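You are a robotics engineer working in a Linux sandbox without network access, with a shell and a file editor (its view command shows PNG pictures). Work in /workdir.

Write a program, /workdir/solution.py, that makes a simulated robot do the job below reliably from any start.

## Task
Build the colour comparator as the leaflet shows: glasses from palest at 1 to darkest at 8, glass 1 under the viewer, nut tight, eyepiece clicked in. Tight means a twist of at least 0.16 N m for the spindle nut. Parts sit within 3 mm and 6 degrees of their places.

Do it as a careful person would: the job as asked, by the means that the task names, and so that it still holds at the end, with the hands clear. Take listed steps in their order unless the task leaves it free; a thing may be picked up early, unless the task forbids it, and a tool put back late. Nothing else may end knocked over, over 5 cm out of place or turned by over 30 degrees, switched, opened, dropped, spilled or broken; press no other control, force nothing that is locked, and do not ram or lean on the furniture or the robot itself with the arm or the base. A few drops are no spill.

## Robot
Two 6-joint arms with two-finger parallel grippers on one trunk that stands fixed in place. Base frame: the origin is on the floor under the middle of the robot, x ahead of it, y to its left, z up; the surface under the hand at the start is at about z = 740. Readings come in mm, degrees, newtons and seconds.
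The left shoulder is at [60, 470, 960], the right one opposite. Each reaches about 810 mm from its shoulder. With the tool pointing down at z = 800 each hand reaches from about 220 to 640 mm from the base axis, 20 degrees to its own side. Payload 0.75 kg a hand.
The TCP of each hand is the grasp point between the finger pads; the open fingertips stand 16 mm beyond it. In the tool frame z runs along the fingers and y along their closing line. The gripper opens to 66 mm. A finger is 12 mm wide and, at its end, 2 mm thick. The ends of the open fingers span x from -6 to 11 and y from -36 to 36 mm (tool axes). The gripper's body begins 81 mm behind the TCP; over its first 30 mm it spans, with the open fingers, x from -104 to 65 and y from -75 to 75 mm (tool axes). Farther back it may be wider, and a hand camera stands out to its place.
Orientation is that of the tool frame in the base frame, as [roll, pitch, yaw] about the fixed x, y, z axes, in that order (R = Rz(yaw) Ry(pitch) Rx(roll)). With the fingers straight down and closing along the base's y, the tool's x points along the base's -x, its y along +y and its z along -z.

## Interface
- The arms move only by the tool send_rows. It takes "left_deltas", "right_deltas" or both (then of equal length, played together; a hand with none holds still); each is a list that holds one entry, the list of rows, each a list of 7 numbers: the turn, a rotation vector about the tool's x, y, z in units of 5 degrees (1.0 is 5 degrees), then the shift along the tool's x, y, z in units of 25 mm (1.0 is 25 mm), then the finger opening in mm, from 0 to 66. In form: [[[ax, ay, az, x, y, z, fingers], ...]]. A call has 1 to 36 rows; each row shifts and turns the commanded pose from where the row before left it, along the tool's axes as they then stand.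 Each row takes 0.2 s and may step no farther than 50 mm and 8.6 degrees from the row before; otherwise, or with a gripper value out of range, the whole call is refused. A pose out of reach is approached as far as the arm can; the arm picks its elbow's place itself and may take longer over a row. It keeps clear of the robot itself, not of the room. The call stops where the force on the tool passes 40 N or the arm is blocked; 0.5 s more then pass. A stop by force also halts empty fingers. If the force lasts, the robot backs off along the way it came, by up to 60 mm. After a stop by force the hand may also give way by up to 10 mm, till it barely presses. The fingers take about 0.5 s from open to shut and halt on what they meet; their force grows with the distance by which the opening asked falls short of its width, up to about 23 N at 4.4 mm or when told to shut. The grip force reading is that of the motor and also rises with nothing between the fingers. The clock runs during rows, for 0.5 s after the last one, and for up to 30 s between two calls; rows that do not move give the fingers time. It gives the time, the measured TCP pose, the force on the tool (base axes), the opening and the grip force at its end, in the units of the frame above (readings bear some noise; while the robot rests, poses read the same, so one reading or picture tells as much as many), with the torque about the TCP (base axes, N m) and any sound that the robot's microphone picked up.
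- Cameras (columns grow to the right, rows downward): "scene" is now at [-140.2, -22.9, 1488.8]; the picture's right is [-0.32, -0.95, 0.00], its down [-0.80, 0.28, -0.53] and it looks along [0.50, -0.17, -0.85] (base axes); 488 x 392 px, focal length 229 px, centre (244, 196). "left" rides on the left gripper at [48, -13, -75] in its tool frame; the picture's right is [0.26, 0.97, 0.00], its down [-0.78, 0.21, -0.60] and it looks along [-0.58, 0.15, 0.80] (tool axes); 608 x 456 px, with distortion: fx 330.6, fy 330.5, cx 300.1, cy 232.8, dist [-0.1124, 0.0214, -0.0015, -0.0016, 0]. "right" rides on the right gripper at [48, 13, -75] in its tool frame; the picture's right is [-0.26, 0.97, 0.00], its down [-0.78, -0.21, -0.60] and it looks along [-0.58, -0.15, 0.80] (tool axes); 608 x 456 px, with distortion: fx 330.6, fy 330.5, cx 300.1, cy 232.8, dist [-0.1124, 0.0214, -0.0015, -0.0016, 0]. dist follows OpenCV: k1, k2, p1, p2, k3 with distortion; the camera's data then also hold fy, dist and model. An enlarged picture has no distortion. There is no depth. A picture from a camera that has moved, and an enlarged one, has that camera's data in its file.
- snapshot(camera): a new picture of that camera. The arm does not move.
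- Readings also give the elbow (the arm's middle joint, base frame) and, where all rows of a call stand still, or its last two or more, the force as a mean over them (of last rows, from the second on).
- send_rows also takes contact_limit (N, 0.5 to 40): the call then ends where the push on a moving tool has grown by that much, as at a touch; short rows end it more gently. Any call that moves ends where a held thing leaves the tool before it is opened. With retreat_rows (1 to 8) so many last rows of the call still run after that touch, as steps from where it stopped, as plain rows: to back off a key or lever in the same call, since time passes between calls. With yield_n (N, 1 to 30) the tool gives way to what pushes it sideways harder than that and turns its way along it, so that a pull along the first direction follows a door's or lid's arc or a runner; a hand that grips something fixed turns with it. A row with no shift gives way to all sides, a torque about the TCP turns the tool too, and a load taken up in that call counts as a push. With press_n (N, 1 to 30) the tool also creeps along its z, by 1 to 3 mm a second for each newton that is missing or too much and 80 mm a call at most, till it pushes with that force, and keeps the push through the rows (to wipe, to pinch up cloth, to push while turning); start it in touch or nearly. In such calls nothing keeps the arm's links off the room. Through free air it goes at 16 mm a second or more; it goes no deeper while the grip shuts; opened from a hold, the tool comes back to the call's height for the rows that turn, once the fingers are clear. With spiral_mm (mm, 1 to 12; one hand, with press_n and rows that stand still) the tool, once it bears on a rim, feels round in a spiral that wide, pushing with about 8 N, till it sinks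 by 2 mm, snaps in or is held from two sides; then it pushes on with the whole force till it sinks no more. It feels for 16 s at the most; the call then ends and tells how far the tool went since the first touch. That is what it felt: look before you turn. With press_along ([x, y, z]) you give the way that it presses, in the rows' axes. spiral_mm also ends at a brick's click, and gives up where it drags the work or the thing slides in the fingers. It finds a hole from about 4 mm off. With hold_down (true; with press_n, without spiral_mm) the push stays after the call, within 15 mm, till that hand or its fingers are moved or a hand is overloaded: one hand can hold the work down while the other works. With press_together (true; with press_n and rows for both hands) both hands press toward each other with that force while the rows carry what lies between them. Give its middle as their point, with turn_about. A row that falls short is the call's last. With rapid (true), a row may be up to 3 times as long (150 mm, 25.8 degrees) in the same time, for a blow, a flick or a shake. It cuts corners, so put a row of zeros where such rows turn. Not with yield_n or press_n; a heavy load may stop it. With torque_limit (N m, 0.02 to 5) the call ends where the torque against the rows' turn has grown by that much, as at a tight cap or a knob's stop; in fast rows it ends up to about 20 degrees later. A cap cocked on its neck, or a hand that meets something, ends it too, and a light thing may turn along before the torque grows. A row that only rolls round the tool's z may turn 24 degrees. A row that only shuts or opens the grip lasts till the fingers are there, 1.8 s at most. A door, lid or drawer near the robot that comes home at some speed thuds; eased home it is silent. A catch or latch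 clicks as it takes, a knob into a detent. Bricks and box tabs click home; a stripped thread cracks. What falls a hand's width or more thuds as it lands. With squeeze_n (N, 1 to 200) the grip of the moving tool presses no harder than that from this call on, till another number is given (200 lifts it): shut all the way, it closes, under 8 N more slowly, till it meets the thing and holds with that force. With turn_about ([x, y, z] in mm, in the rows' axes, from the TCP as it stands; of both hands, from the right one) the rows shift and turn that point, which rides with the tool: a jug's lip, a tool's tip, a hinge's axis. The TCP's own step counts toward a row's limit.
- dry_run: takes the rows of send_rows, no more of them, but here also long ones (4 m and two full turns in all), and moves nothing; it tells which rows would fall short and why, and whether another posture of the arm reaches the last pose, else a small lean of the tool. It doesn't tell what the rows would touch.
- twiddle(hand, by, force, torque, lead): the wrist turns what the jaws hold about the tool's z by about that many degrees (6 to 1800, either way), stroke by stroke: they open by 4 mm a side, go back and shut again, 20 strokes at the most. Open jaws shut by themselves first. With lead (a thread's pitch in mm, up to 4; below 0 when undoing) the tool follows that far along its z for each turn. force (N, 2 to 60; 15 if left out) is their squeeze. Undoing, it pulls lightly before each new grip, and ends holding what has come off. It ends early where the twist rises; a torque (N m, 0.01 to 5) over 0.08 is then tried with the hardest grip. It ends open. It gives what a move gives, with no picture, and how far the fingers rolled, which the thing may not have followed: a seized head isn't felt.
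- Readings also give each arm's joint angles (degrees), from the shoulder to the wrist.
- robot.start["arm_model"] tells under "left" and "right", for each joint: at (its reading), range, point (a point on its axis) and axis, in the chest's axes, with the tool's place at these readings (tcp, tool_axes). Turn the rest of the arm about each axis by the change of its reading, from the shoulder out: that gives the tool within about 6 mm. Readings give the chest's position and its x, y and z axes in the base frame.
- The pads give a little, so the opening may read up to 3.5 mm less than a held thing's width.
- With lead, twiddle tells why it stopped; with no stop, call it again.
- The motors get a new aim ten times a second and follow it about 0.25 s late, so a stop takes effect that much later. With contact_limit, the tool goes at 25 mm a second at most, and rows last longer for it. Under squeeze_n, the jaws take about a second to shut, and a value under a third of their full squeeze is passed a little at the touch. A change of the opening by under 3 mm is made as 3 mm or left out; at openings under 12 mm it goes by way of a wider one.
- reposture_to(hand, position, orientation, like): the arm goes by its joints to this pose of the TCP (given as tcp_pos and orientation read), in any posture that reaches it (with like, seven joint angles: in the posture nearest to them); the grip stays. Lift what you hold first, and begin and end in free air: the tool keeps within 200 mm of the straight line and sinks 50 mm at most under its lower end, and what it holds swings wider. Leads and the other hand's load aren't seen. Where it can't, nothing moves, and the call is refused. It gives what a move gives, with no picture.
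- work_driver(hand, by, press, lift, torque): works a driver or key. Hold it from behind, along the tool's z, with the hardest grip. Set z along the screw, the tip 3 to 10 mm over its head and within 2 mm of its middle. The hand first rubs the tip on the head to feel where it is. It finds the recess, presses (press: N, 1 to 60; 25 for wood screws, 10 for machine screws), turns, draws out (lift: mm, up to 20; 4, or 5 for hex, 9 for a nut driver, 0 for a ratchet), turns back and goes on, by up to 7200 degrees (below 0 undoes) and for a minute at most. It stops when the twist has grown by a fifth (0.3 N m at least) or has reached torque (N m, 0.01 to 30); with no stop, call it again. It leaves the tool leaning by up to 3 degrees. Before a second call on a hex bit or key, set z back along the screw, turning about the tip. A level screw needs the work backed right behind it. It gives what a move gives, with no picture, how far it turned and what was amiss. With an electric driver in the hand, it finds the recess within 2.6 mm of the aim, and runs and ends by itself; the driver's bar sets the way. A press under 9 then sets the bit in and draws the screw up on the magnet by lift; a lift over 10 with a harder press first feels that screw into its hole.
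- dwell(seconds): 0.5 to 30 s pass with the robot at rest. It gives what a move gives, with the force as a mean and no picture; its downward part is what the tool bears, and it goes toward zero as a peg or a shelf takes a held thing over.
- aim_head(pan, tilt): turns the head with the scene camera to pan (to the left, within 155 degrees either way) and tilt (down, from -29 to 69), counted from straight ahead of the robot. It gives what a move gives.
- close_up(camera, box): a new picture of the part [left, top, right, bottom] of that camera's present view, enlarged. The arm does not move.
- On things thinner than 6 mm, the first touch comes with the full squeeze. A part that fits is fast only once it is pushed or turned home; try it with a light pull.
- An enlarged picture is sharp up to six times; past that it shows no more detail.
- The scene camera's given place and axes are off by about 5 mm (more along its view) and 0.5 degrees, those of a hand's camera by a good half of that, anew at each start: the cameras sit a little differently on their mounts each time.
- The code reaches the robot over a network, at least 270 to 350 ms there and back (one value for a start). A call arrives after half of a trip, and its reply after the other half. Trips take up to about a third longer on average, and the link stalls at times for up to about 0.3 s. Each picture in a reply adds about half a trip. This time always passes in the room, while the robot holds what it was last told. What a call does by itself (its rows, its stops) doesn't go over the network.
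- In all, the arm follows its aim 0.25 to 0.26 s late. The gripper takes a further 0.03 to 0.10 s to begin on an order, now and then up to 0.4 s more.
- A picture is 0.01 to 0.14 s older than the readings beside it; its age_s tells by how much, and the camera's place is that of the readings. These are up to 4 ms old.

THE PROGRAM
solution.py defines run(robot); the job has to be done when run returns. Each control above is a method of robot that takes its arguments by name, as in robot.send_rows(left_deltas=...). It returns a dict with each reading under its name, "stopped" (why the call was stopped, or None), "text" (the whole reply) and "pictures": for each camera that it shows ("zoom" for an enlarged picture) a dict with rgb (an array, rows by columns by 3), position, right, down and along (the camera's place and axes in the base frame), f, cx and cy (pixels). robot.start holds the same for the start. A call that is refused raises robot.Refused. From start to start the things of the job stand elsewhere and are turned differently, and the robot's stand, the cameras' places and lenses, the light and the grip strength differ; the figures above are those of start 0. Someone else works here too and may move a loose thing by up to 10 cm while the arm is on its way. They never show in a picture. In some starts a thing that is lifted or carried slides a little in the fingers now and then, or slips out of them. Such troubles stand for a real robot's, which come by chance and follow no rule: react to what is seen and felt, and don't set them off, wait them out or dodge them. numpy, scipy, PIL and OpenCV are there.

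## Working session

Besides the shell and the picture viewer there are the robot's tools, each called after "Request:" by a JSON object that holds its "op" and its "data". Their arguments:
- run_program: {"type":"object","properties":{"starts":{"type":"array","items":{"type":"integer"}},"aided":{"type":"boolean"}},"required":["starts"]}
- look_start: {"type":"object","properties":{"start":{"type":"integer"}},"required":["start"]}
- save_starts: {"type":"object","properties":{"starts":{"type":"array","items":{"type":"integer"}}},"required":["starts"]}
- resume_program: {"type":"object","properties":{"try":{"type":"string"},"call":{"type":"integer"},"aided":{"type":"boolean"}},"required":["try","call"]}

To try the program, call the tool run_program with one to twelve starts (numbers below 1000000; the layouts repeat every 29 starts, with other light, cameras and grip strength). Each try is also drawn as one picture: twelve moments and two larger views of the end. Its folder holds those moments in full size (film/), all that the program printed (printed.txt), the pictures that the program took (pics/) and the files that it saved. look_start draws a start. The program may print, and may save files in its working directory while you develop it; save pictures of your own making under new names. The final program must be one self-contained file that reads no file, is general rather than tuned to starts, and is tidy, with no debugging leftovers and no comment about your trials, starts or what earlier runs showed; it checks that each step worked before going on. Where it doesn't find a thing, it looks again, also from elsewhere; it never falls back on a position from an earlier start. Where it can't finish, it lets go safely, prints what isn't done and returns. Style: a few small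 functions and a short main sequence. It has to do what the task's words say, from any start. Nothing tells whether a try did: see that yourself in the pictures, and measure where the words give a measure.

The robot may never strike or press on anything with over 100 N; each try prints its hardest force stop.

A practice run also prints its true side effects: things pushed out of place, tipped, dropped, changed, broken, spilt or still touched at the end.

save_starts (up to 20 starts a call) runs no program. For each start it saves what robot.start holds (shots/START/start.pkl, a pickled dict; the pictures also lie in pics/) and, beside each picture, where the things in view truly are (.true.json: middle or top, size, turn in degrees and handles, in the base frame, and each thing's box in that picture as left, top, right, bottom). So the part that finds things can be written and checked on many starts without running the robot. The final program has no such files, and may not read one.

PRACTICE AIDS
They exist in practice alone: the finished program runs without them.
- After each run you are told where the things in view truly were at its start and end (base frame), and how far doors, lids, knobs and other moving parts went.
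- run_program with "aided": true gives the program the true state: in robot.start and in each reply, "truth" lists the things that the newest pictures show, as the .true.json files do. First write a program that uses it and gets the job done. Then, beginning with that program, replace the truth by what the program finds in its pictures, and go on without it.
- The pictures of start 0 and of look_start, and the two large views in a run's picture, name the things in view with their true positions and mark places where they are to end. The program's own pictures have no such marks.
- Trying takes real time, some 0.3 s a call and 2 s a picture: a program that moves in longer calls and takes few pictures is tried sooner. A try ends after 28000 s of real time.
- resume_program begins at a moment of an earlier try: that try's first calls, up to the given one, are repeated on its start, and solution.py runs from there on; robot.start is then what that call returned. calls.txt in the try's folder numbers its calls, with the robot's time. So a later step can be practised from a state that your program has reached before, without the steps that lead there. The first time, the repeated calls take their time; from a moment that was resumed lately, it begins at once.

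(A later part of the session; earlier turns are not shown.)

```bash
cd /workdir && cat src/00_head.py src/10_geometry.py src/15_parts.py src/20_arm.py
```

```text
"""Builds the colour comparator with two soft arms, guided by model fits in the cameras' pictures."""
import collections
import contextlib
import functools
import itertools

import cv2
import numpy as np
from numpy.linalg import norm
from scipy.spatial import ConvexHull
from scipy.spatial.transform import Rotation


# ---------------------------------------------------------------- poses and shapes

def pose(turn=np.eye(3), shift=(0, 0, 0)):
    matrix = np.eye(4)
    matrix[:3, :3], matrix[:3, 3] = turn, shift
    return matrix


def at(x=0, y=0, z=0, yaw=0):
    return pose(turn_by([0, 0, yaw]), [x, y, z])


def inverse(T):
    return pose(T[:3, :3].T, -T[:3, :3].T @ T[:3, 3])


def apply(T, points):
    return np.asarray(points, float) @ T[:3, :3].T + T[:3, 3]


def turn_by(degrees):
    return cv2.Rodrigues(np.radians(np.asarray(degrees, float)))[0]


def turn_of(R):
    return Rotation.from_matrix(R[:3, :3]).as_rotvec(degrees=True)


def nudged(T, step):
    """T shifted by step[:3] and turned about its own origin by step[3:], both in outer axes."""
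    return pose(turn_by(step[3:]) @ T[:3, :3], T[:3, 3] + step[:3])


def gap(goal, T):
    """The step with which nudged() takes T to goal."""
    return np.r_[goal[:3, 3] - T[:3, 3], turn_of(goal[:3, :3] @ T[:3, :3].T)]


def slopes(function, x):
    """How the pose that a function gives changes with each of its arguments."""
    T = function(x)
    return np.array([gap(function(x + 0.01 * axis), T) for axis in np.eye(len(x))]).T * 100


def yaw_of(T):
    return np.degrees(np.arctan2(T[1, 0], T[0, 0]))


def tilt_of(T):
    return np.degrees(np.arccos(np.clip(T[2, 2], -1, 1)))


def wrap(degrees):
    return (degrees + 180) % 360 - 180


def unit(vectors):
    return vectors / (norm(vectors, axis=-1, keepdims=True) + 1e-12)


class Solid:
    """A convex body, given by its corners."""

    def __init__(self, corners):
        self.corners = np.array(corners, float)
        self.faces = np.unique(ConvexHull(self.corners).equations.round(4), axis=0)
        self.middle = self.corners.mean(0)
        self.radius = norm(self.corners - self.middle, axis=1).max()

    def clearance(self, points):
        return (points @ self.faces[:, :3].T + self.faces[:, 3]).max(1)

    def hides(self, points, eye, margin):
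        """Which of the points the body, grown by the margin, hides from the eye."""
        start = points @ self.faces[:, :3].T + self.faces[:, 3] - margin
        slope = (eye - points) @ self.faces[:, :3].T
        cut = -start / np.where(np.abs(slope) < 1e-9, 1e-9, slope)
        enter = np.where(slope < 0, cut, 0).max(1)
        leave = np.where(slope < 0, 1, cut).min(1)
        return np.maximum(enter, 0) < np.minimum(leave, 1)


class Shape:
    """The edges by which a part is seen and the solids which it fills; z is its axis."""

    def __init__(self):
        self.points, self.ways, self.inward = np.zeros((3, 0, 3))
        self.rounds, self.solids = [], []

    def add(self, points, ways, inward=None):
        self.points = np.vstack([self.points, points])
        self.ways = np.vstack([self.ways, ways])
        self.inward = np.vstack([self.inward, 0 * points if inward is None else inward])
        return self

    def ring(self, r, z, x=0, y=0, sunk=False):
        """A circular edge; of one sunk in a hole only the half far from the eye is used."""
        a = np.linspace(0, 2 * np.pi, int(16 + 1.6 * r), endpoint=False)
        out = np.c_[np.cos(a), np.sin(a), 0 * a]
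        return self.add(out * r + [x, y, z], np.cross([0, 0, 1], out), -out if sunk else None)

    def line(self, a, b):
        return self.add(*line_samples(np.array(a, float), np.array(b, float)))

    def drum(self, r, z0, z1, x=0, y=0, rims=(0, 1), sides=True, bevel=0.0):
        """An upright cylinder."""
        a = np.linspace(0, 2 * np.pi, 24, endpoint=False)
        self.solids.append(Solid([[x + r * np.cos(t), y + r * np.sin(t), z] for t in a for z in (z0 + bevel, z1 - bevel)]))
        for rim in rims:
            self.ring(r, (z0 + bevel, z1 - bevel)[rim], x, y)
            if bevel:
                self.ring(r - bevel, (z0, z1)[rim], x, y)
        if sides:
            self.rounds.append((r, z0 + bevel, z1 - bevel, x, y))
        return self

    def block(self, x, y, z, edges=True):
        corners = np.array(list(itertools.product(x, y, z)), float)
        self.solids.append(Solid(corners))
        for a, b in itertools.combinations(corners, 2):
            if edges and np.count_nonzero(a - b) == 1:
                self.line(a, b)
        return self

    def outline(self, eye):
        """Points and directions of the edges that show to an eye, all in the part's frame."""
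        points, ways = [self.points], [self.ways]
        for r, z0, z1, x, y in self.rounds:
            bearing = np.arctan2(eye[1] - y, eye[0] - x)
            spread = np.arccos(min(1, r / np.hypot(eye[0] - x, eye[1] - y)))
            for a in (bearing - spread, bearing + spread) if spread > 0.3 else ():
                foot = np.array([x + r * np.cos(a), y + r * np.sin(a), z0])
                more = line_samples(foot, foot + [0, 0, z1 - z0])
                points.append(more[0]), ways.append(more[1])
        points, ways = np.vstack(points), np.vstack(ways)
        hidden = np.zeros(len(points), bool)
        for solid in self.solids:
            hidden |= solid.hides(points, eye, -0.3)
        sunk = np.flatnonzero(self.inward.any(1))
        hidden[sunk] = np.sum(self.inward[sunk] * (eye - points[sunk]), axis=1) < 0
        return points[~hidden], ways[~hidden]


def line_samples(a, b):
    count = int(5 + norm(b - a) / 4)
    share = (np.arange(count)[:, None] + 0.5) / count
    return a + share * (b - a), np.tile(unit(b - a), (count, 1))



# ---------------------------------------------------------------- the parts, in millimetres from the middle of their foot

TABLE = 740
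GLASSES = ["white", "cream", "yellow", "gold", "orange", "red", "brown", "black"]
NUT_DOWN = 80  # the height of the tight nut on the base
CUPS = [at(yaw=-45 * k) @ at(42, 0, 4.85) for k in range(8)]


def base_shape():
    shape = Shape().block((-105, 105), (-66, 66), (0, 34))
    shape.drum(12, 34, 44, -40, rims=[1]).drum(4, 44, 87, -40, rims=[]).ring(2.8, 88, -40)
    shape.drum(4, 34, 102.5, 88, rims=[]).ring(2.5, 104, 88)
    return shape.ring(16.2, 34, 2).ring(17.2, 34, 52)


def wheel_shape():
    shape = Shape().drum(58, 0, 4, rims=[1], sides=False).drum(12, 4, 19, rims=[1]).ring(4.4, 19)
    for cup in CUPS:
        shape.drum(13.55, 4, 10.6, *cup[:2, 3], rims=[1], sides=False).ring(7.5, 4.85, *cup[:2, 3], sunk=True)
    return shape


def cover_shape():
    shape = Shape().drum(56, 1.1, 3.1, rims=[1], sides=False).drum(13.1, 5.8, 15.4)
    return shape.ring(56, 1.2)


def round_shapes():
    return {"filter": Shape().drum(15, 0, 13, bevel=0.8),
            "nut": Shape().drum(13.8, 3.7, 15).drum(8.6, 0, 3.7, sides=False, rims=[0]).ring(4.85, 15),
            "cell": Shape().drum(16.3, 0, 68.5, rims=[0]).drum(16.5, 68.5, 73.5).ring(15, 75),
            "shield": Shape().drum(20.5, 0, 70).ring(18, 70),
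            "eyepiece": Shape().drum(10.9, 0.6, 10.6, rims=[0]).drum(13.8, 10.6, 32.8, rims=[0]).drum(15, 32.8, 41),
            **{name: Shape().drum(10, 0, 14, bevel=0.8) for name in GLASSES}}


# By part: half its width where it is gripped and the fingertips' height there; what it sits on, where, and how deep.
FITTING = {"base": (12, 37, None, None, 0),
           "filter": (15, 5.5, "base", at(2, 0, 30), 4),
           "wheel": (12, 8, "base", at(-40, 0, 44), 44),
           **{name: (10, 6.5, "wheel", cup, 5.75) for name, cup in zip(GLASSES, CUPS)},
           "cover": (13, 6, "base", at(-40, 0, 64), 24),
           "nut": (14, 5.5, "base", at(-40, 0, 87), 2),
           "cell": (16.5, 58, "base", at(52, 0, 22.7), 11.3),
           "shield": (20.5, 52, "base", at(52, 0, 34.7), 63),
           "viewer": (26, 11, "base", at(42.5, 0, 95), 9.7),
           "eyepiece": (14, 19, "viewer", at(-6.5, 0, 15.4), 10.6)}


class Part:
    """A part and its pose; once it is mounted, it keeps its place on its anchor."""

    def __init__(self, name, shape, parts):
        self.name, self.shape = name, shape
        self.radius, self.grip, anchor, self.seat, self.depth = FITTING[name]
        self.anchor, self.mounted, self.place, self.floor = parts.get(anchor), False, None, TABLE
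        self.corners = np.vstack([solid.corners for solid in shape.solids])
        self.height, self.span = float(self.corners[:, 2].max()), float(norm(self.corners[:, :2], axis=1).max())
        self.tries, self.play = collections.Counter(), 9 if name == "wheel" else 3
        self.spins = np.array([at(-40 * (name == "base"), yaw=yaw) for yaw in range(0, 360, 360 if name == "viewer" else 10)])

    @property
    def pose(self):
        return self.anchor.pose @ self.place if self.mounted else self.place

    @pose.setter
    def pose(self, T):
        if self.mounted:
            self.place = self.place @ at(yaw=yaw_of(inverse(self.pose) @ T))
            self.anchor.pose = T @ inverse(self.place)
        else:
            self.place = T

    def seated(self, T):
        """The place on its anchor which the part has when it sits on its seat, turned as in T."""
        return self.seat @ at(yaw=yaw_of(inverse(self.anchor.pose @ self.seat) @ T))

    def middle(self, T):
        return apply(T, [0, 0, self.height / 2])

    def grounded(self, turn, floor):
        """The pose of the part, so turned, when it rests on a floor with its middle over the origin."""
        T = pose(turn) @ at(z=-self.height / 2)
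        return at(z=floor - apply(T, self.corners)[:, 2].min()) @ T

    def resting(self, yaw=0, tilt=0, floor=TABLE):
        return self.grounded(turn_by([0, 0, yaw]) @ turn_by([0, tilt, 0]), floor)

    def settled(self, T):
        """The nearest pose to T in which the part stands, lies or stands on its head."""
        tipped = (0, 88, 180)[round(tilt_of(T) / 90)] - tilt_of(T)
        turn = turn_by(tipped * unit(np.cross([0, 0, 1], T[:3, 2]))) @ T[:3, :3]
        return at(*self.middle(T)[:2]) @ self.grounded(turn, self.floor)

    def twin(self, T):
        """The pose T, end for end."""
        return self.settled(T @ at(z=self.height) @ pose(turn_by([0, 180, 0])))

    def found_at(self, T, floor):
        """Takes up a pose seen from afar, which cannot tell the ends apart as well as an earlier look from near by."""
        old, self.floor = self.place, floor
        stayed = old is not None and norm(self.middle(T) - self.middle(old)) < 12
        self.place = self.twin(T) if stayed and T[:3, 2] @ old[:3, 2] < -0.7 else T

    def level(self):
        """Takes the part, or what carries it, to rest flat."""
        if self.mounted:
            self.anchor.level()
        else:
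            self.place = self.settled(self.place)

    def bodies(self, T=None):
        return [(solid, self.pose if T is None else T) for solid in self.shape.solids]


class Kit(dict):
    """The parts by name, in the leaflet's order, and the outline of the table."""

    def __init__(self):
        viewer = Shape().block((-55.5, 55.5), (-25.8, 25.8), (0, 26)).ring(12.3, 26, -6.5).ring(11.2, 25.8, -6.5)
        shapes = dict(round_shapes(), base=base_shape(), wheel=wheel_shape(), cover=cover_shape(), viewer=viewer)
        for name in FITTING:
            self[name] = Part(name, shapes[name], self)
        self.table = None

    def bodies(self, *but):
        return [body for part in self.values() if part.pose is not None and part not in but for body in part.bodies()]

    def margin(self, points):
        """How far the nearest of these points lies inside the table's edge."""
        return min(cv2.pointPolygonTest(self.table, point[:2].tolist(), True) for point in points)


def finger_solids(opening):
    """The two fingers in the tool frame."""
    sections = [(16, -2.2, 7.8, 0, 1.5), (-25, -15.1, 16.7, 3.2, 18.5), (-43, -21, 30, 4.5, 22), (-60, -25, 30, 5, 23)]
    return [Solid([(x, side * (opening / 2 + y), z) for z, *edges in pair for x in edges[:2] for y in edges[2:]])
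            for side in (1, -1) for pair in itertools.pairwise(sections)]


def fingertip_shape(opening):
    shape = Shape()
    for side in (1, -1):
        corners = np.array([(-12, 2.4, -15), (-2.2, 0, 16), (7.8, 0, 16), (7.8, 1.45, 16), (14.5, 14.4, -15)])
        corners = (corners + [0, opening / 2, 0]) * [1, side, 1]
        shape.line(*corners[:2]).line(*corners[1:3]).line(*corners[3:])
    return shape


# ---------------------------------------------------------------- the arms

DOWN = np.diag([-1.0, 1, -1])
AXES = np.eye(3)[[2, 1, 1, 2, 1, 2]]
LINKS = np.array([[0, 0, 0], [59.55, 0, 300], [0, 0, 0], [0, 0, 300], [0, 0, 0], [0, 0, 199.75]])
JOINT_RANGE = np.array([[-150, -60, 30, -110, 15, -165], [150, 66, 165, 110, 120, 165]])
SAG = np.array([0, -0.29, -0.06, 0, 0, 0])
FRICTION = np.array([0.09, 0.95, 0.3, 0.12, 0.12, 0.12])
STIFFNESS = np.array([np.inf, 3.5, 5, np.inf, np.inf, np.inf])


def forward(shoulder, joints):
    R, place = np.eye(3), np.array(shoulder, float)
    for axis, angle, link in zip(AXES, joints, LINKS):
        R = R @ turn_by(axis * angle)
        place = place + R @ link
    return pose(R, place)


def backward(shoulder, T):
    """The joint angles for one hand pose or for many; out of reach, the arm comes out all but stretched."""
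    x, y, z = np.moveaxis(T[..., :3, 3] - LINKS[5, 2] * T[..., :3, 2] - shoulder, -1, 0)
    upper, fore, crank = norm(LINKS[1]), LINKS[3, 2], np.arctan2(LINKS[1, 0], LINKS[1, 2])
    bend = np.arccos(np.clip((x * x + y * y + z * z - upper ** 2 - fore ** 2) / (2 * upper * fore), -1, 0.98))
    lift = np.arctan2(np.hypot(x, y), z) - np.arctan2(fore * np.sin(bend), upper + fore * np.cos(bend))
    angles = np.stack([np.arctan2(y, x), lift + bend], -1)
    R = Rotation.from_euler("ZY", angles.reshape(-1, 2)).inv().as_matrix().reshape(*x.shape, 3, 3) @ T[..., :3, :3]
    wrist = np.arctan2(R[..., 1, 2], R[..., 0, 2]), np.arccos(R[..., 2, 2].clip(-1, 1)), np.arctan2(R[..., 2, 1], -R[..., 2, 0])
    return np.degrees(np.stack([np.arctan2(y, x), lift - crank, bend + crank, *wrist], -1))


def lead(joints, way):
    """How far the command has to be ahead of the joints for them to slide that way, or to rest where way is 0."""
    upper, fore = np.radians([joints[1], joints[1] + joints[2]])
    reach = LINKS[1, 0] * np.cos(upper) + LINKS[1, 2] * np.sin(upper) + LINKS[3, 2] * np.sin(fore)
    return (SAG + way * FRICTION) * [1, reach / 450, 1, 1, 1, 1]


class Trouble(Exception):
    """Something is not as it was expected."""


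class Arm:
    """One arm, moved by its true pose: it allows for the joints' friction and for their errors of reading."""

    def __init__(self, robot, side):
        self.robot, self.side = robot, side
        model = robot.start["arm_model"][side]
        self.shoulder = np.array(model["point"][1]) + robot.start["chest position"]
        self.opening, self.offsets, self.heard = 66, np.zeros(6), ""
        self.read(robot.start)
        self.aim, self.way = self.joints, np.zeros(6)

    def read(self, reply):
        turn = Rotation.from_euler("xyz", reply[self.side + "_orientation"], degrees=True).as_matrix()
        self.joints = backward(self.shoulder, pose(turn, reply[self.side + "_tcp_pos"]))
        self.width, self.force = reply[self.side + "_width"], np.array(reply[self.side + "_contact_force"])
        self.twist, self.heard = reply[self.side + "_moment"][2], self.heard + str(reply.get("heard", ""))
        return reply

    @property
    def hand(self):
        return forward(self.shoulder, self.joints + self.offsets)

    def strain(self, T):
        """How awkward hand poses are for the arm; infinite where they are out of its reach."""
        joints = backward(self.shoulder, T)
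        room = np.minimum(joints - JOINT_RANGE[0], JOINT_RANGE[1] - joints)
        cost = np.maximum(0, 1 - room / [10, 10, 25, 30, 20, 90]) ** 2 @ [1, 1, 2.5, 1, 1.5, 1]
        return np.where(room.min(-1) > 0, cost + np.abs(joints[..., 5]) / 1000, np.inf)

    def off_body(self, points):
        return points[:, 0].min() > 165 and norm(points[:, :2] - self.shoulder[:2], axis=1).min() > 140

    def send(self, aims, **options):
        """Plays joint aims as rows; gives the last reply."""
        aims = self.spaced(aims)
        for first in range(0, len(aims), 36):
            poses = [forward(self.shoulder, aim) for aim in [self.aim, *aims[first:first + 36]]]
            steps = [inverse(a) @ b for a, b in zip(poses, poses[1:])]
            rows = [[*(turn_of(step) / 5).tolist(), *(step[:3, 3] / 25).tolist(), self.opening] for step in steps]
            try:
                reply = self.read(self.robot.send_rows(**{self.side + "_deltas": [rows]}, **options))
            except self.robot.Refused as refusal:
                raise Trouble(refusal) from refusal
            self.aim = aims[first:first + 36][-1]
            if reply["stopped"]:
                self.aim, self.way = self.joints, np.zeros(6)
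                if "torque" not in reply["stopped"]:
                    raise Trouble(reply["stopped"])
                break
        return reply

    def follow(self, path, rest=0, gain=1.0):
        """Goes through true joint angles, each joint aimed ahead by its friction, and then rests for some rows.

        Of what the joints miss at the end, the share gain is made up for in later moves."""
        path, aims = np.array([self.joints, *(np.array(path) - self.offsets)]), []
        idle = np.ptp(path, axis=0) < [1e-6, 1e-6, 1e-6, -1, -1, -1]
        for here, there in zip(path, path[1:]):
            way = np.where(np.abs(there - here) > 0.02, np.sign(there - here), self.way) * ~idle
            if way[1] != self.way[1]:
                aims.append(here + lead(here, way))
            aims.append(there + lead(there, way))
            self.way = way
        self.send(aims + aims[-1:] * rest)
        self.aim = self.aim + gain * np.clip(self.joints + lead(self.joints, self.way) - self.aim, -2, 2)

    def spaced(self, aims):
        """The same aims, with more between those that are too far apart for a row."""
        rows = []
        for a, b in zip([self.aim, *aims], aims):
            step = gap(forward(self.shoulder, b), forward(self.shoulder, a))
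            rows += list(np.linspace(a, b, 2 + int(max(norm(step[:3]) / 45, norm(step[3:]) / 8, abs(b - a)[5] / 8)))[1:])
        return rows

    def line(self, start, goal, stride):
        """Joint angles along a straight line; the hand turns as the joints would take it."""
        a, b = backward(self.shoulder, start), backward(self.shoulder, goal)
        count = 1 + int(max(norm(goal[:3, 3] - start[:3, 3]) / stride, np.abs(b - a).max() / 7.5))
        return [backward(self.shoulder, pose(forward(self.shoulder, a + share * (b - a))[:3, :3],
                                             start[:3, 3] + share * (goal - start)[:3, 3]))
                for share in np.arange(1, count + 1) / count]

    def move(self, *goals, stride=36, rest=1, gain=1.0):
        legs = zip([self.hand, *goals], goals)
        self.follow([joints for a, b in legs for joints in self.line(a, b, stride)], rest, gain)

    def lower(self, goal, heights):
        """Comes down on the goal by these heights. The shoulder never turns back, and the wrist does the fine aiming."""
        final, weights = backward(self.shoulder, goal), np.array([10, 10, 10, 1, 1, 1])
        for height in heights:
            joints, drop = self.joints + self.offsets, self.hand[2, 3] - goal[2, 3] - height
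            if drop < 0.7:
                continue
            joints = np.where((np.abs(final - joints) > [0.25, 999, 0.35, 999, 999, 999]) & (height > 4), final, joints)
            J = weights[:, None] * slopes(lambda q: forward(self.shoulder, q), joints) * [0, 1, 0, 1, 1, 1]
            step = np.linalg.lstsq(J, weights * gap(at(z=height) @ goal, forward(self.shoulder, joints)), rcond=None)[0]
            self.follow([joints + step], gain=0.5)
            log("     lower", height, gap(self.hand, at(z=height) @ goal), self.force)

    def wiggle(self, radius):
        """Takes the fingertips round a small circle with the wrist alone."""
        J = slopes(lambda q: forward(self.shoulder, q), self.joints + self.offsets)[:2, 3:5]
        circle = [radius * np.array([np.cos(a), np.sin(a)]) for a in np.radians(np.arange(0, 361, 40))]
        self.send([self.aim + np.r_[0, 0, 0, np.linalg.lstsq(J, spot, rcond=0.2)[0], 0] for spot in circle] + [self.aim])

    def roll_to(self, angle, **options):
        """Turns the last joint alone; tells whether it went all the way."""
        return not self.send([np.r_[self.aim[:5], angle]], **options)["stopped"]

    def cinch(self):
        """Twists on in small steps and lets up again; tells whether the twist got well beyond what the nut needs."""
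        twists = [0]
        while len(twists) < 10 and min(twists[-2:]) < 0.27:
            self.roll_to(self.aim[5] + 2.5)
            twists.append(self.twist)
        log("  cinch", np.round(twists, 2))
        self.roll_to(self.aim[5] - 4 * self.twist)
        return np.mean(sorted(twists)[-2:]) > 0.23

    def bear(self, newtons):
        """Bears straight down with about that force, or lets up."""
        wrist = slopes(lambda q: forward(self.shoulder, q) @ at(*-LINKS[5]), self.joints)[:3]
        tip = slopes(lambda q: forward(self.shoulder, q), self.joints + self.offsets)[:3]
        self.aim = self.aim + (self.joints - np.degrees(self.force @ wrist) / 1000 / STIFFNESS - self.aim) * [0, 1, 1, 0, 0, 0]
        self.way = np.array([0, 1, 1, 0, 0, 0]) * (newtons > 0)
        load = lead(self.joints, self.way) - np.degrees(newtons * tip[2]) / 1000 / STIFFNESS
        self.send(list(np.linspace(self.aim, self.joints + load, 3 + newtons // 6)[1:]))

    def grip(self, opening):
        self.opening = float(opening)
        self.send([self.aim])
```

```bash
cd /workdir && cat src/30_view.py src/40_eye.py src/45_survey.py
```

```text
# ---------------------------------------------------------------- fitting shapes to pictures

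FOUND = 0.52  # the share of a part's outline that has to lie on edges


def camera_pose(picture):
    axes = np.array([picture["right"], picture["down"], picture["along"]]).T
    return pose(Rotation.from_matrix(axes).as_matrix(), picture["position"])


class View:
    """An undistorted picture, the pose of its camera and the bodies that may hide things in it."""

    def __init__(self, picture, camera, screens=()):
        self.rgb, self.f = picture["rgb"], picture["f"]
        self.centre = np.array([picture["cx"], picture["cy"]]) - 0.5
        self.size = np.array(self.rgb.shape[1::-1])
        self.camera, self.screens = camera, list(screens)
        self.tone = cv2.GaussianBlur(np.sqrt(self.rgb.astype(np.float32) + 4), (0, 0), 0.8)
        self.fields = {}

    def pixels(self, points):
        local = apply(inverse(self.camera), points)
        return self.f * local[..., :2] / np.maximum(local[..., 2:], 1) + self.centre

    def on_plane(self, pixels, z):
        rays = np.c_[(np.atleast_2d(pixels) - self.centre) / self.f, np.ones(len(np.atleast_2d(pixels)))]
        rays, eye = rays @ self.camera[:3, :3].T, self.camera[:3, 3]
        return eye + rays * (z - eye[2]) / rays[:, 2:]

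    def scale(self, T):
        """Pixels to the millimetre at that place."""
        return self.f / max(20, apply(inverse(self.camera), T[:3, 3])[2])

    def shows(self, points):
        pixels = self.pixels(points)
        seen = np.all((pixels > 3) & (pixels < self.size - 4), axis=1)
        for solid, T in self.screens:
            back = inverse(T)
            if seen.any():
                seen[seen] = ~solid.hides(apply(back, points[seen]), apply(back, self.camera[:3, 3]), 0.7)
        return seen

    def outline(self, shape, T):
        """The part's edge points that should show: their places, pixels and normals in the picture."""
        points, ways = shape.outline(apply(inverse(T), self.camera[:3, 3]))
        points, ways = apply(T, points), ways @ T[:3, :3].T
        seen = self.shows(points)
        points, ways = points[seen], ways[seen]
        pixels = self.pixels(points)
        along = unit(self.pixels(points + 0.01 * ways) - pixels)
        return points, pixels, along[:, ::-1] * [1, -1]

    def field(self, shrink):
        """Each pixel's edge direction as a doubled angle, of length 1 at any clear edge."""
        if shrink not in self.fields:
            small = cv2.resize(self.tone, None, fx=1 / shrink, fy=1 / shrink, interpolation=cv2.INTER_AREA)
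            dx, dy = (cv2.Sobel(small, -1, i, 1 - i) / 8 for i in (1, 0))
            xx, yy, xy = (cv2.GaussianBlur((a * b).sum(2), (0, 0), 0.8) for a, b in ((dx, dx), (dy, dy), (dx, dy)))
            self.fields[shrink] = np.dstack([xx - yy, 2 * xy]) / (xx + yy + 0.06)[..., None]
        return self.fields[shrink]

    def search(self, shape, starts, reach, step, keep=3):
        """The scores and poses, shifted level by up to reach from one of the starts, whose outlines match best."""
        line = np.arange(-(reach // step), reach // step + 1) * step
        shifts = np.array([(x, y, 0) for x in line for y in line if np.hypot(x, y) <= reach + 1e-6])
        shrink = max(1, round(step * self.scale(starts[0]) / 1.5))
        field, found = self.field(shrink), []
        for T in starts:
            points, _, normals = self.outline(shape, T)
            if len(points) < 12:
                continue
            some = np.linspace(0, len(points) - 1, min(len(points), 130)).astype(int)
            doubled = np.c_[normals[some, 0] ** 2 - normals[some, 1] ** 2, 2 * normals[some].prod(1)]
            spots = ((self.pixels(points[some] + shifts[:, None]) + 0.5) / shrink - 0.5).astype(np.float32)
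            scores = np.einsum("knc,nc->k", cv2.remap(field, spots, None, cv2.INTER_LINEAR), doubled) / len(some)
            for _ in range(keep):
                best = scores.argmax()
                found.append((scores[best], at(*shifts[best]) @ T))
                scores[norm(shifts - shifts[best], axis=1) < 2.1 * step] = -1
        return sorted(found, key=lambda item: -item[0])[:keep]

    def sharpness(self, shape, T, step):
        """How well the picture's edges, taken to about that many millimetres, run along the outline."""
        return sum(score for score, _ in self.search(shape, [T], 0, step, 1))

    def edges(self, pixels, normals, reach):
        """How far along each normal the likeliest edge lies, and whether there is one."""
        steps = np.arange(-reach - 2, reach + 2.01, 0.5)
        spots = pixels[:, None] + steps[:, None] * normals[:, None]
        aside = normals[:, None, ::-1] * [1, -1]
        profile = sum(cv2.remap(self.tone, (spots + k * aside).astype(np.float32), None, cv2.INTER_CUBIC,
                                borderMode=cv2.BORDER_REPLICATE) for k in (-1.5, 0, 1.5)) / 3
        slope = norm(profile[:, 2:] - profile[:, :-2], axis=2)
        before, here, after = slope[:, :-2], slope[:, 1:-1], slope[:, 2:]
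        steps = steps[2:-2]
        peaks = (here >= before) & (here > after) & (here > 0.09) & (here > 0.12 * here.max(1, keepdims=True))
        worth = peaks * np.sqrt(here) * np.exp(-0.5 * (steps / (0.6 * reach)) ** 2)
        best = np.arange(len(pixels)), worth.argmax(1)
        bend = np.minimum(before[best] - 2 * here[best] + after[best], -1e-6)
        return steps[best[1]] + 0.25 * (before[best] - after[best]) / bend, worth.max(1) > 0

    def refine(self, shape, T, expected, spread, reach):
        """Pulls the outline onto the picture's edges; spread is the covariance about the expected pose.

        Gives the pose, the share of the outline that lies on edges, and the picture's information matrix."""
        stiffness, scale = np.linalg.inv(spread), self.scale(T)
        finest = max(1.5, 0.3 * scale)
        share, information = 0, np.zeros((6, 6))
        for span in np.geomspace(max(reach * scale, finest), finest, 5).tolist() + [finest]:
            points, pixels, normals = self.outline(shape, T)
            if len(points) < 12:
                return T, 0, np.zeros((6, 6))
            offsets, found = self.edges(pixels, normals, span)
            pull = np.stack([np.sum((self.pixels(points + 0.01 * axis) - pixels) * normals, 1) * 100
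                             for axis in np.eye(3)], 1)
            J = np.c_[pull, np.radians(np.cross(points - T[:3, 3], pull))]
            step, drift = np.zeros(6), gap(expected, T)
            for _ in range(5):
                weights = found / (1 + ((offsets - J @ step) / (0.3 * span)) ** 2) / (0.5 * span + 0.5) ** 2
                information = (J.T * weights) @ J
                step = np.linalg.solve(information + stiffness, (J.T * weights) @ offsets + stiffness @ drift)
            T, share = nudged(T, step), np.mean(found & (np.abs(offsets - J @ step) < 0.55 * finest))
        return T, share, information

    def fit(self, shape, expected, spread):
        """Searches round the expected pose, as far as the spread allows; gives what refine() gives for the best match."""
        deviation = np.sqrt(np.diag(spread))
        reach = 1.5 + 3 * deviation[:2].max()
        step = np.clip(reach / 7, 0.8, 3)
        blur = deviation[2:] * np.r_[0.5, np.radians(norm(shape.points, axis=1).mean()) * np.array([0.7, 0.7, 1.5])]
        draws = np.random.default_rng(0).multivariate_normal(np.zeros(6), spread, min(80, int(np.prod(1 + 2 * blur / step))))
        starts = [expected] + [nudged(expected, draw * [0, 0, 1, 1, 1, 1]) for draw in draws[1:]]
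        tries = [self.refine(shape, T, expected, spread, 1.5 * step)
                 for _, T in self.search(shape, starts, reach, step, 3 + len(starts) // 12)]

        def merit(found):
            change = gap(found[0], expected)
            return found[1] - 0.01 * change @ np.linalg.solve(spread, change)

        T, share, information = max(tries, key=merit, default=(expected, 0, np.zeros((6, 6))))
        return T, min(share, 1.4 * self.sharpness(shape, T, 0.8)), information

    def whiteness(self, points):
        return np.median(cv2.remap(self.rgb, self.pixels(points)[None].astype(np.float32), None, 0).min(2)) / 255



# ---------------------------------------------------------------- the hands' cameras

def variances(*deviations):
    return np.diag(np.square(np.hstack(deviations), dtype=float))


class Eye:
    """A hand's camera, with a Kalman filter over the joints' errors, the camera's mount and the part last seen."""

    def __init__(self, robot, arm):
        self.robot, self.arm = robot, arm
        self.lens = robot.start["pictures"][arm.side]
        self.mount = self.given_mount = inverse(arm.hand) @ camera_pose(self.lens)
        self.restart()

    def restart(self):
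        """Forgets all; of the joints' errors it is only known that they shift the fingertips little."""
        arm = self.arm
        arm.offsets, self.mount, self.target, self.joints = np.zeros(6), self.given_mount, None, arm.joints
        usual = backward(arm.shoulder, pose(DOWN, [400, 0.4 * arm.shoulder[1], 880]))
        shift = slopes(lambda q: forward(arm.shoulder, q), usual)[:3] / 5
        self.spread = variances(np.ones(6), [3.5] * 3, [0.35] * 3, np.ones(6))
        self.spread[:6, :6] = np.linalg.inv(np.linalg.inv(variances(1.5, 1.5, 1.5, 3, 2, 3.5)) + shift.T @ shift)

    def box_round(self, points):
        """The part of the picture that holds these points."""
        local = apply(inverse(self.arm.hand @ self.mount), points)
        rays = np.clip(local[:, :2] / np.maximum(local[:, 2:], 10), -1.2, 1.2)
        rays *= 1 + self.lens["dist"][0] * np.sum(rays ** 2, axis=1, keepdims=True)
        size = np.array(self.lens["rgb"].shape[1::-1])
        pixels = np.clip(self.lens["f"] * rays + [self.lens["cx"], self.lens["cy"]], 0, size)
        half = size / 2 * np.clip(((np.ptp(pixels, axis=0) + 50) / size).max(), 0.2, 1)
        middle = np.clip((pixels.min(0) + pixels.max(0)) / 2, half, size - half)
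        return np.r_[middle - half, middle + half].round().astype(int).tolist()

    def view(self, points):
        """A close-up of these points."""
        arm = self.arm
        picture = self.robot.close_up(camera=arm.side, box=self.box_round(points))["pictures"]["zoom"]
        arm.joints = backward(arm.shoulder, camera_pose(picture) @ inverse(self.given_mount))
        return View(picture, arm.hand @ self.mount)

    def find_fingertips(self):
        """Learns from the open fingers how the camera sits on the hand."""
        shape = fingertip_shape(self.arm.width)
        view = self.view(apply(self.arm.hand, 1.4 * shape.points))
        view.camera = self.mount
        T, share, information = view.fit(shape, np.eye(4), self.spread[6:12, 6:12])
        if share > 0.75:
            self.mount = inverse(T) @ self.mount
            self.spread[6:12, 6:12] = np.linalg.inv(np.linalg.inv(self.spread[6:12, 6:12]) + information)
            self.spread[6:9, 6:9] += variances([0.3] * 3)
        return share > 0.75

    def attend(self, part, doubt):
        """Takes the part as the filter's target, whose pose is known with the covariance doubt."""
        self.target = part
        self.spread[12:], self.spread[:, 12:] = 0, 0
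        self.spread[12:, 12:] = doubt

    def observe(self, view):
        """Fits the target in the view and, if enough of its outline is found, corrects the filter."""
        arm, part = self.arm, self.target
        self.spread[:6, :6] += variances(np.abs(arm.joints - self.joints) * [0.002, 0.005, 0.005, 0.003, 0.003, 0.001])
        self.joints = arm.joints

        def seeming(change):
            camera = forward(arm.shoulder, arm.joints + arm.offsets + change[:6]) @ nudged(np.eye(4), change[6:12])
            return view.camera @ inverse(camera @ self.mount) @ nudged(part.pose, change[12:])

        H = slopes(seeming, np.zeros(18))
        ray = (part.pose - view.camera)[:3, 3] * (0.002 + 0.1 / part.span)
        spread = H @ self.spread @ H.T + variances([0.2] * 3, [0.1 + 10 / part.span] * 3)
        spread[:3, :3] += np.outer(ray, ray)
        T, share, information = view.fit(part.shape, part.pose, spread)
        if share < FOUND:
            return False
        gain = self.spread @ H.T @ np.linalg.inv(spread)
        change = gain @ gap(T, part.pose)
        self.spread -= gain @ (spread - np.linalg.inv(np.linalg.inv(spread) + information)) @ gain.T
        arm.offsets = arm.offsets + change[:6]
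        self.mount = nudged(np.eye(4), change[6:12]) @ self.mount
        part.pose = nudged(part.pose, change[12:])
        view.camera = arm.hand @ self.mount
        return True


# ---------------------------------------------------------------- finding the parts on the table

ZOOM, PITCH = 5, 2.5
ZONE = np.stack(np.meshgrid(np.arange(225, 730, PITCH), np.arange(-625, 626, PITCH), TABLE, indexing="ij"), -1)[:, :, 0]

# By part, in the order of search: its colour as a multiple of the table's, and the height and size of that patch.
LOOKS = {"base": ((1.71, 1.35, 1.01), 34, 45), "wheel": ((1.2, 1.01, 0.88), 6, 30), "viewer": ((0.6, 0.89, 0.78), 24, 20),
         "cell": ((1.08, 0.63, 0.38), 30, 11), "shield": ((0.33, 0.29, 0.27), 35, 16), "cover": ((0.72, 0.66, 0.61), 10, 8),
         "eyepiece": ((0.43, 0.37, 0.32), 25, 9), "nut": ((1.57, 1.04, 0.33), 13, 8), "filter": ((0.45, 0.56, 1.04), 11, 8),
         "white": ((1.98, 1.64, 1.38), 12, 4), "cream": ((1.95, 1.51, 0.9), 12, 4), "yellow": ((1.91, 1.38, 0.26), 12, 4),
         "gold": ((1.57, 0.92, 0.28), 12, 4), "orange": ((1.71, 0.55, 0.29), 12, 4), "red": ((1.23, 0.34, 0.3), 12, 4),
         "brown": ((0.68, 0.38, 0.31), 12, 4), "black": ((0.42, 0.35, 0.31), 12, 4)}


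def mosaic(whole, tiles):
    """Enlarged tiles of a picture, put together and each brought to the exposure of the whole."""
    rgb = cv2.resize(whole["rgb"], None, fx=ZOOM, fy=ZOOM)
    for tile in tiles:
        k = whole["f"] * ZOOM / tile["f"]
        warp = np.c_[k * np.eye(2), [whole[c] * ZOOM - 0.5 - k * (tile[c] - 0.5) for c in ("cx", "cy")]]
        sharp = cv2.warpAffine(tile["rgb"], warp, rgb.shape[1::-1], borderMode=cv2.BORDER_REPLICATE)
        inside = cv2.warpAffine(np.ones(tile["rgb"].shape[:2], np.uint8), warp, rgb.shape[1::-1], flags=cv2.INTER_NEAREST) > 0
        gain = np.median(rgb[inside][::11] / (sharp[inside][::11] + 0.5), axis=0)
        rgb[inside] = np.minimum(255, gain * sharp[inside])
    return dict(whole, rgb=rgb, **{key: whole[key] * ZOOM for key in ("f", "cx", "cy")})


def overview(robot):
    """A sharp picture of the whole table from the head."""
    whole = robot.snapshot(camera="scene")["pictures"]["scene"]
    size = np.array(whole["rgb"].shape[1::-1])
    tile, pixels = size // ZOOM, View(whole, camera_pose(whole)).pixels(ZONE[::10, ::10] + [0, 0, 20]).reshape(-1, 2)
    low, high = (pixels.min(0) - 4).clip(0, size), (pixels.max(0) + 4).clip(0, size)
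    starts = [np.linspace(a, b - side, 1 + int((b - a) / side)).round() for a, b, side in zip(low, high, tile)]
    boxes = [np.r_[corner, corner + tile].astype(int).tolist() for corner in itertools.product(*starts)]
    return mosaic(whole, [robot.close_up(camera="scene", box=box)["pictures"]["zoom"] for box in boxes])


class Survey:
    """A view of the table, in which loose parts are sought by their colours and then told by their edges."""

    def __init__(self, view, bodies):
        self.view, self.free = view, np.ones(view.rgb.shape[:2], np.float32)
        self.rule_out(bodies)
        spots = view.pixels(ZONE[::3, ::3]).astype(np.float32)
        self.table = np.median(cv2.remap(view.rgb, spots, None, 0)[cv2.remap(self.free, spots, None, 0) > 0], axis=0)
        self.outside = self.off_table()

    def off_table(self):
        """What lies round the table, and the unknown wide things that reach over it from the picture's border."""
        rgb = np.where(self.free[..., None] > 0, self.view.rgb, self.table.astype(np.uint8))
        tint = np.log((cv2.resize(rgb, None, fx=0.25, fy=0.25, interpolation=cv2.INTER_AREA) + 10.0) / (self.table + 10))
        foreign = ((tint.std(2) > 0.075) | (tint.mean(2) < -0.35)).astype(np.uint8)
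        foreign = cv2.morphologyEx(foreign, cv2.MORPH_CLOSE, np.ones((3, 3)))
        kernel = np.ones((int(25 * self.view.scale(at(*self.view.on_plane(self.view.size / 2, TABLE)[0]))) | 1,) * 2)
        labels = cv2.connectedComponents(cv2.erode(foreign, kernel))[1]
        outer = np.isin(labels, np.r_[labels[[0, -1]].ravel(), labels[:, [0, -1]].ravel()]) & (labels > 0)
        top = max(cv2.findContours(1 - foreign, cv2.RETR_EXTERNAL, cv2.CHAIN_APPROX_SIMPLE)[0], key=cv2.contourArea)
        outer = cv2.dilate(outer.astype(np.uint8), kernel) | cv2.fillConvexPoly(np.ones_like(foreign), cv2.convexHull(top), 0)
        return cv2.resize(outer, self.view.size.tolist()) > 0

    def table_outline(self):
        top = max(cv2.findContours((~self.outside).astype(np.uint8), cv2.RETR_EXTERNAL, cv2.CHAIN_APPROX_SIMPLE)[0], key=cv2.contourArea)
        return self.view.on_plane(cv2.approxPolyDP(top, 5, True)[:, 0], TABLE)[:, :2].astype(np.float32)

    def rule_out(self, bodies):
        self.view.screens += bodies
        for solid, T in bodies:
            pixels = self.view.pixels(apply(T, solid.corners)).clip(-9999, 9999).round().astype(np.int32)
            cv2.fillConvexPoly(self.free, cv2.convexHull(pixels), 0)

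    def hunches(self, name, height):
        """The places on the table where a patch of the part's colour shows at that height, and how clearly."""
        colour, _, size = LOOKS[name]
        spots = self.view.pixels(ZONE + [0, 0, height]).astype(np.float32)
        misfit = np.log((cv2.remap(self.view.rgb, spots, None, cv2.INTER_LINEAR) / self.table + 0.3) / np.add(colour, 0.3))
        free = self.free if size >= 20 else self.free * ~self.outside
        like = np.exp(-misfit.mean(2) ** 2 / 0.08 - misfit.var(2) / 0.004) * cv2.remap(free, spots, None, 0)
        like = cv2.GaussianBlur(like, (0, 0), 0.7 * size / PITCH) - 0.6 * cv2.blur(like, (int(8 * size / PITCH),) * 2)
        for _ in range(12):
            best = np.unravel_index(like.argmax(), like.shape)
            if like[best] > 0.15:
                yield like[best], ZONE[best]
            cv2.circle(like, np.array(best[::-1]).tolist(), int((12 + 2 * size) / PITCH), 0, -1)

    def match(self, part, stances):
        """The merit and the pose of the best fit of the part in one of these stances, also turned end for end."""
        _, height, size = LOOKS[part.name]
        step, patches, rough = 1.2 + size / 15, [apply(T, [0, 0, height]) for T in stances], []
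        for clarity, spot in self.hunches(part.name, patches[0][2] - TABLE):
            starts = [at(*(spot - patch)[:2]) @ T for T, patch in zip(stances, patches)]
            rough += [(score + 0.3 * clarity, clarity, T) for score, T in self.view.search(part.shape, starts, 8 + size, step, 2)]
        found = [(0, None)]
        for _, clarity, T in sorted(rough, key=lambda item: -item[0])[:3]:
            middle = at(*part.middle(T))
            for twin in [T, middle @ at(yaw=180) @ inverse(middle) @ T][:len(stances)]:
                fit, share, _ = self.view.refine(part.shape, twin, twin, variances(8, 8, 0.2, 0.3, 0.3, 10), 2 * step)
                sharpness = self.view.sharpness(part.shape, fit, 1)
                found.append(((share + sharpness + 0.5 * clarity) / 2.5, fit))
                log("      ", part.name, "%.2f %.2f %.2f" % (share, sharpness, clarity), fit[:3, 3], round(tilt_of(fit)), round(yaw_of(fit)))
        return max(found, key=lambda item: item[0])

    def find(self, part, floor=TABLE, least=FOUND):
        """The part's pose on that floor, upright or fallen over, or None."""
        yaws = {"base": range(0, 360, 6), "viewer": range(0, 360, 8), "wheel": range(0, 45, 5)}.get(part.name, [0])
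        merit, T = self.match(part, [part.resting(yaw, 0, floor) for yaw in yaws])
        for tilt, yaws in [(88, range(0, 360, 15))] * (part.span < 25) + [(180, [0])] * (part.name == "eyepiece"):
            if merit < 0.72:
                rival, fallen = self.match(part, [part.resting(yaw, tilt, floor) for yaw in yaws])
                merit, T = (rival, fallen) if rival > merit + 0.03 else (merit, T)
        log("   find", part.name, floor, round(merit, 2))
        return T if merit > least else None

    def place(self, parts, least=FOUND):
        """Gives their poses to those of the parts that are found on the table; gives the others."""
        missing = []
        for part in sorted(parts, key=lambda part: list(LOOKS).index(part.name)):
            T = self.find(part, TABLE, least)
            if T is None:
                missing.append(part)
            else:
                part.found_at(T, TABLE)
                self.rule_out(part.bodies())
        return missing


def disturbed(before, after, parts):
    """Whether the place of any of these parts looks different in two views from the same camera pose."""
    change = np.log(after.tone / before.tone)
    change = np.abs(change - np.median(change, axis=(0, 1))).max(2)
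    spots = [after.pixels(apply(part.pose, part.shape.points))[None].astype(np.float32) for part in parts]
    log("  glance", [(part.name, round(float(x), 3)) for part, pixels in zip(parts, spots) if (x := np.percentile(cv2.remap(change, pixels, None, 0), 75)) > 0.025])
    return any(np.percentile(cv2.remap(change, pixels, None, 0), 75) > 0.05 for pixels in spots)


def tabbed_cup(view, wheel):
    """The number of the cup, from 0, beside which the green tab shows, or None."""
    patch = list(itertools.product(range(15, 23), range(-4, 5), [0]))
    spots = view.pixels([apply(wheel @ cup, patch) for cup in CUPS]).astype(np.float32)
    red, green, blue = np.moveaxis(cv2.remap(view.rgb, spots, None, 0).astype(float), -1, 0)
    counts = np.sum(green > 1.3 * np.maximum(red, blue) + 5, axis=1)
    log("  tab", counts)
    return counts.argmax() if counts.max() > 4 + 3 * np.sort(counts)[-2] else None


def turned_over(view, part):
    """Whether a part whose ends differ shows the other way round; the cell is told by its white cap, the nut by its boss."""
    mark = Shape().drum(13.8, 3.7, 15, rims=[], sides=False).ring(8.6, 0) if part.name == "nut" else part.shape

    def likeness(T):
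        T = view.fit(part.shape, T, variances(5, 5, 1.5, 1, 1, 3))[0]
        if part.name == "cell":
            return view.whiteness(apply(T, [[0, 0, z] for z in range(70, 74)]) + [0, 0, 16])
        return view.sharpness(mark, T, 0.4) or 0.42

    doubtful = part.name in ("nut", "eyepiece") or part.name == "cell" and tilt_of(part.pose) > 45
    return doubtful and not part.mounted and likeness(part.twin(part.pose)) > max(0.4, likeness(part.pose) + 0.08)
```

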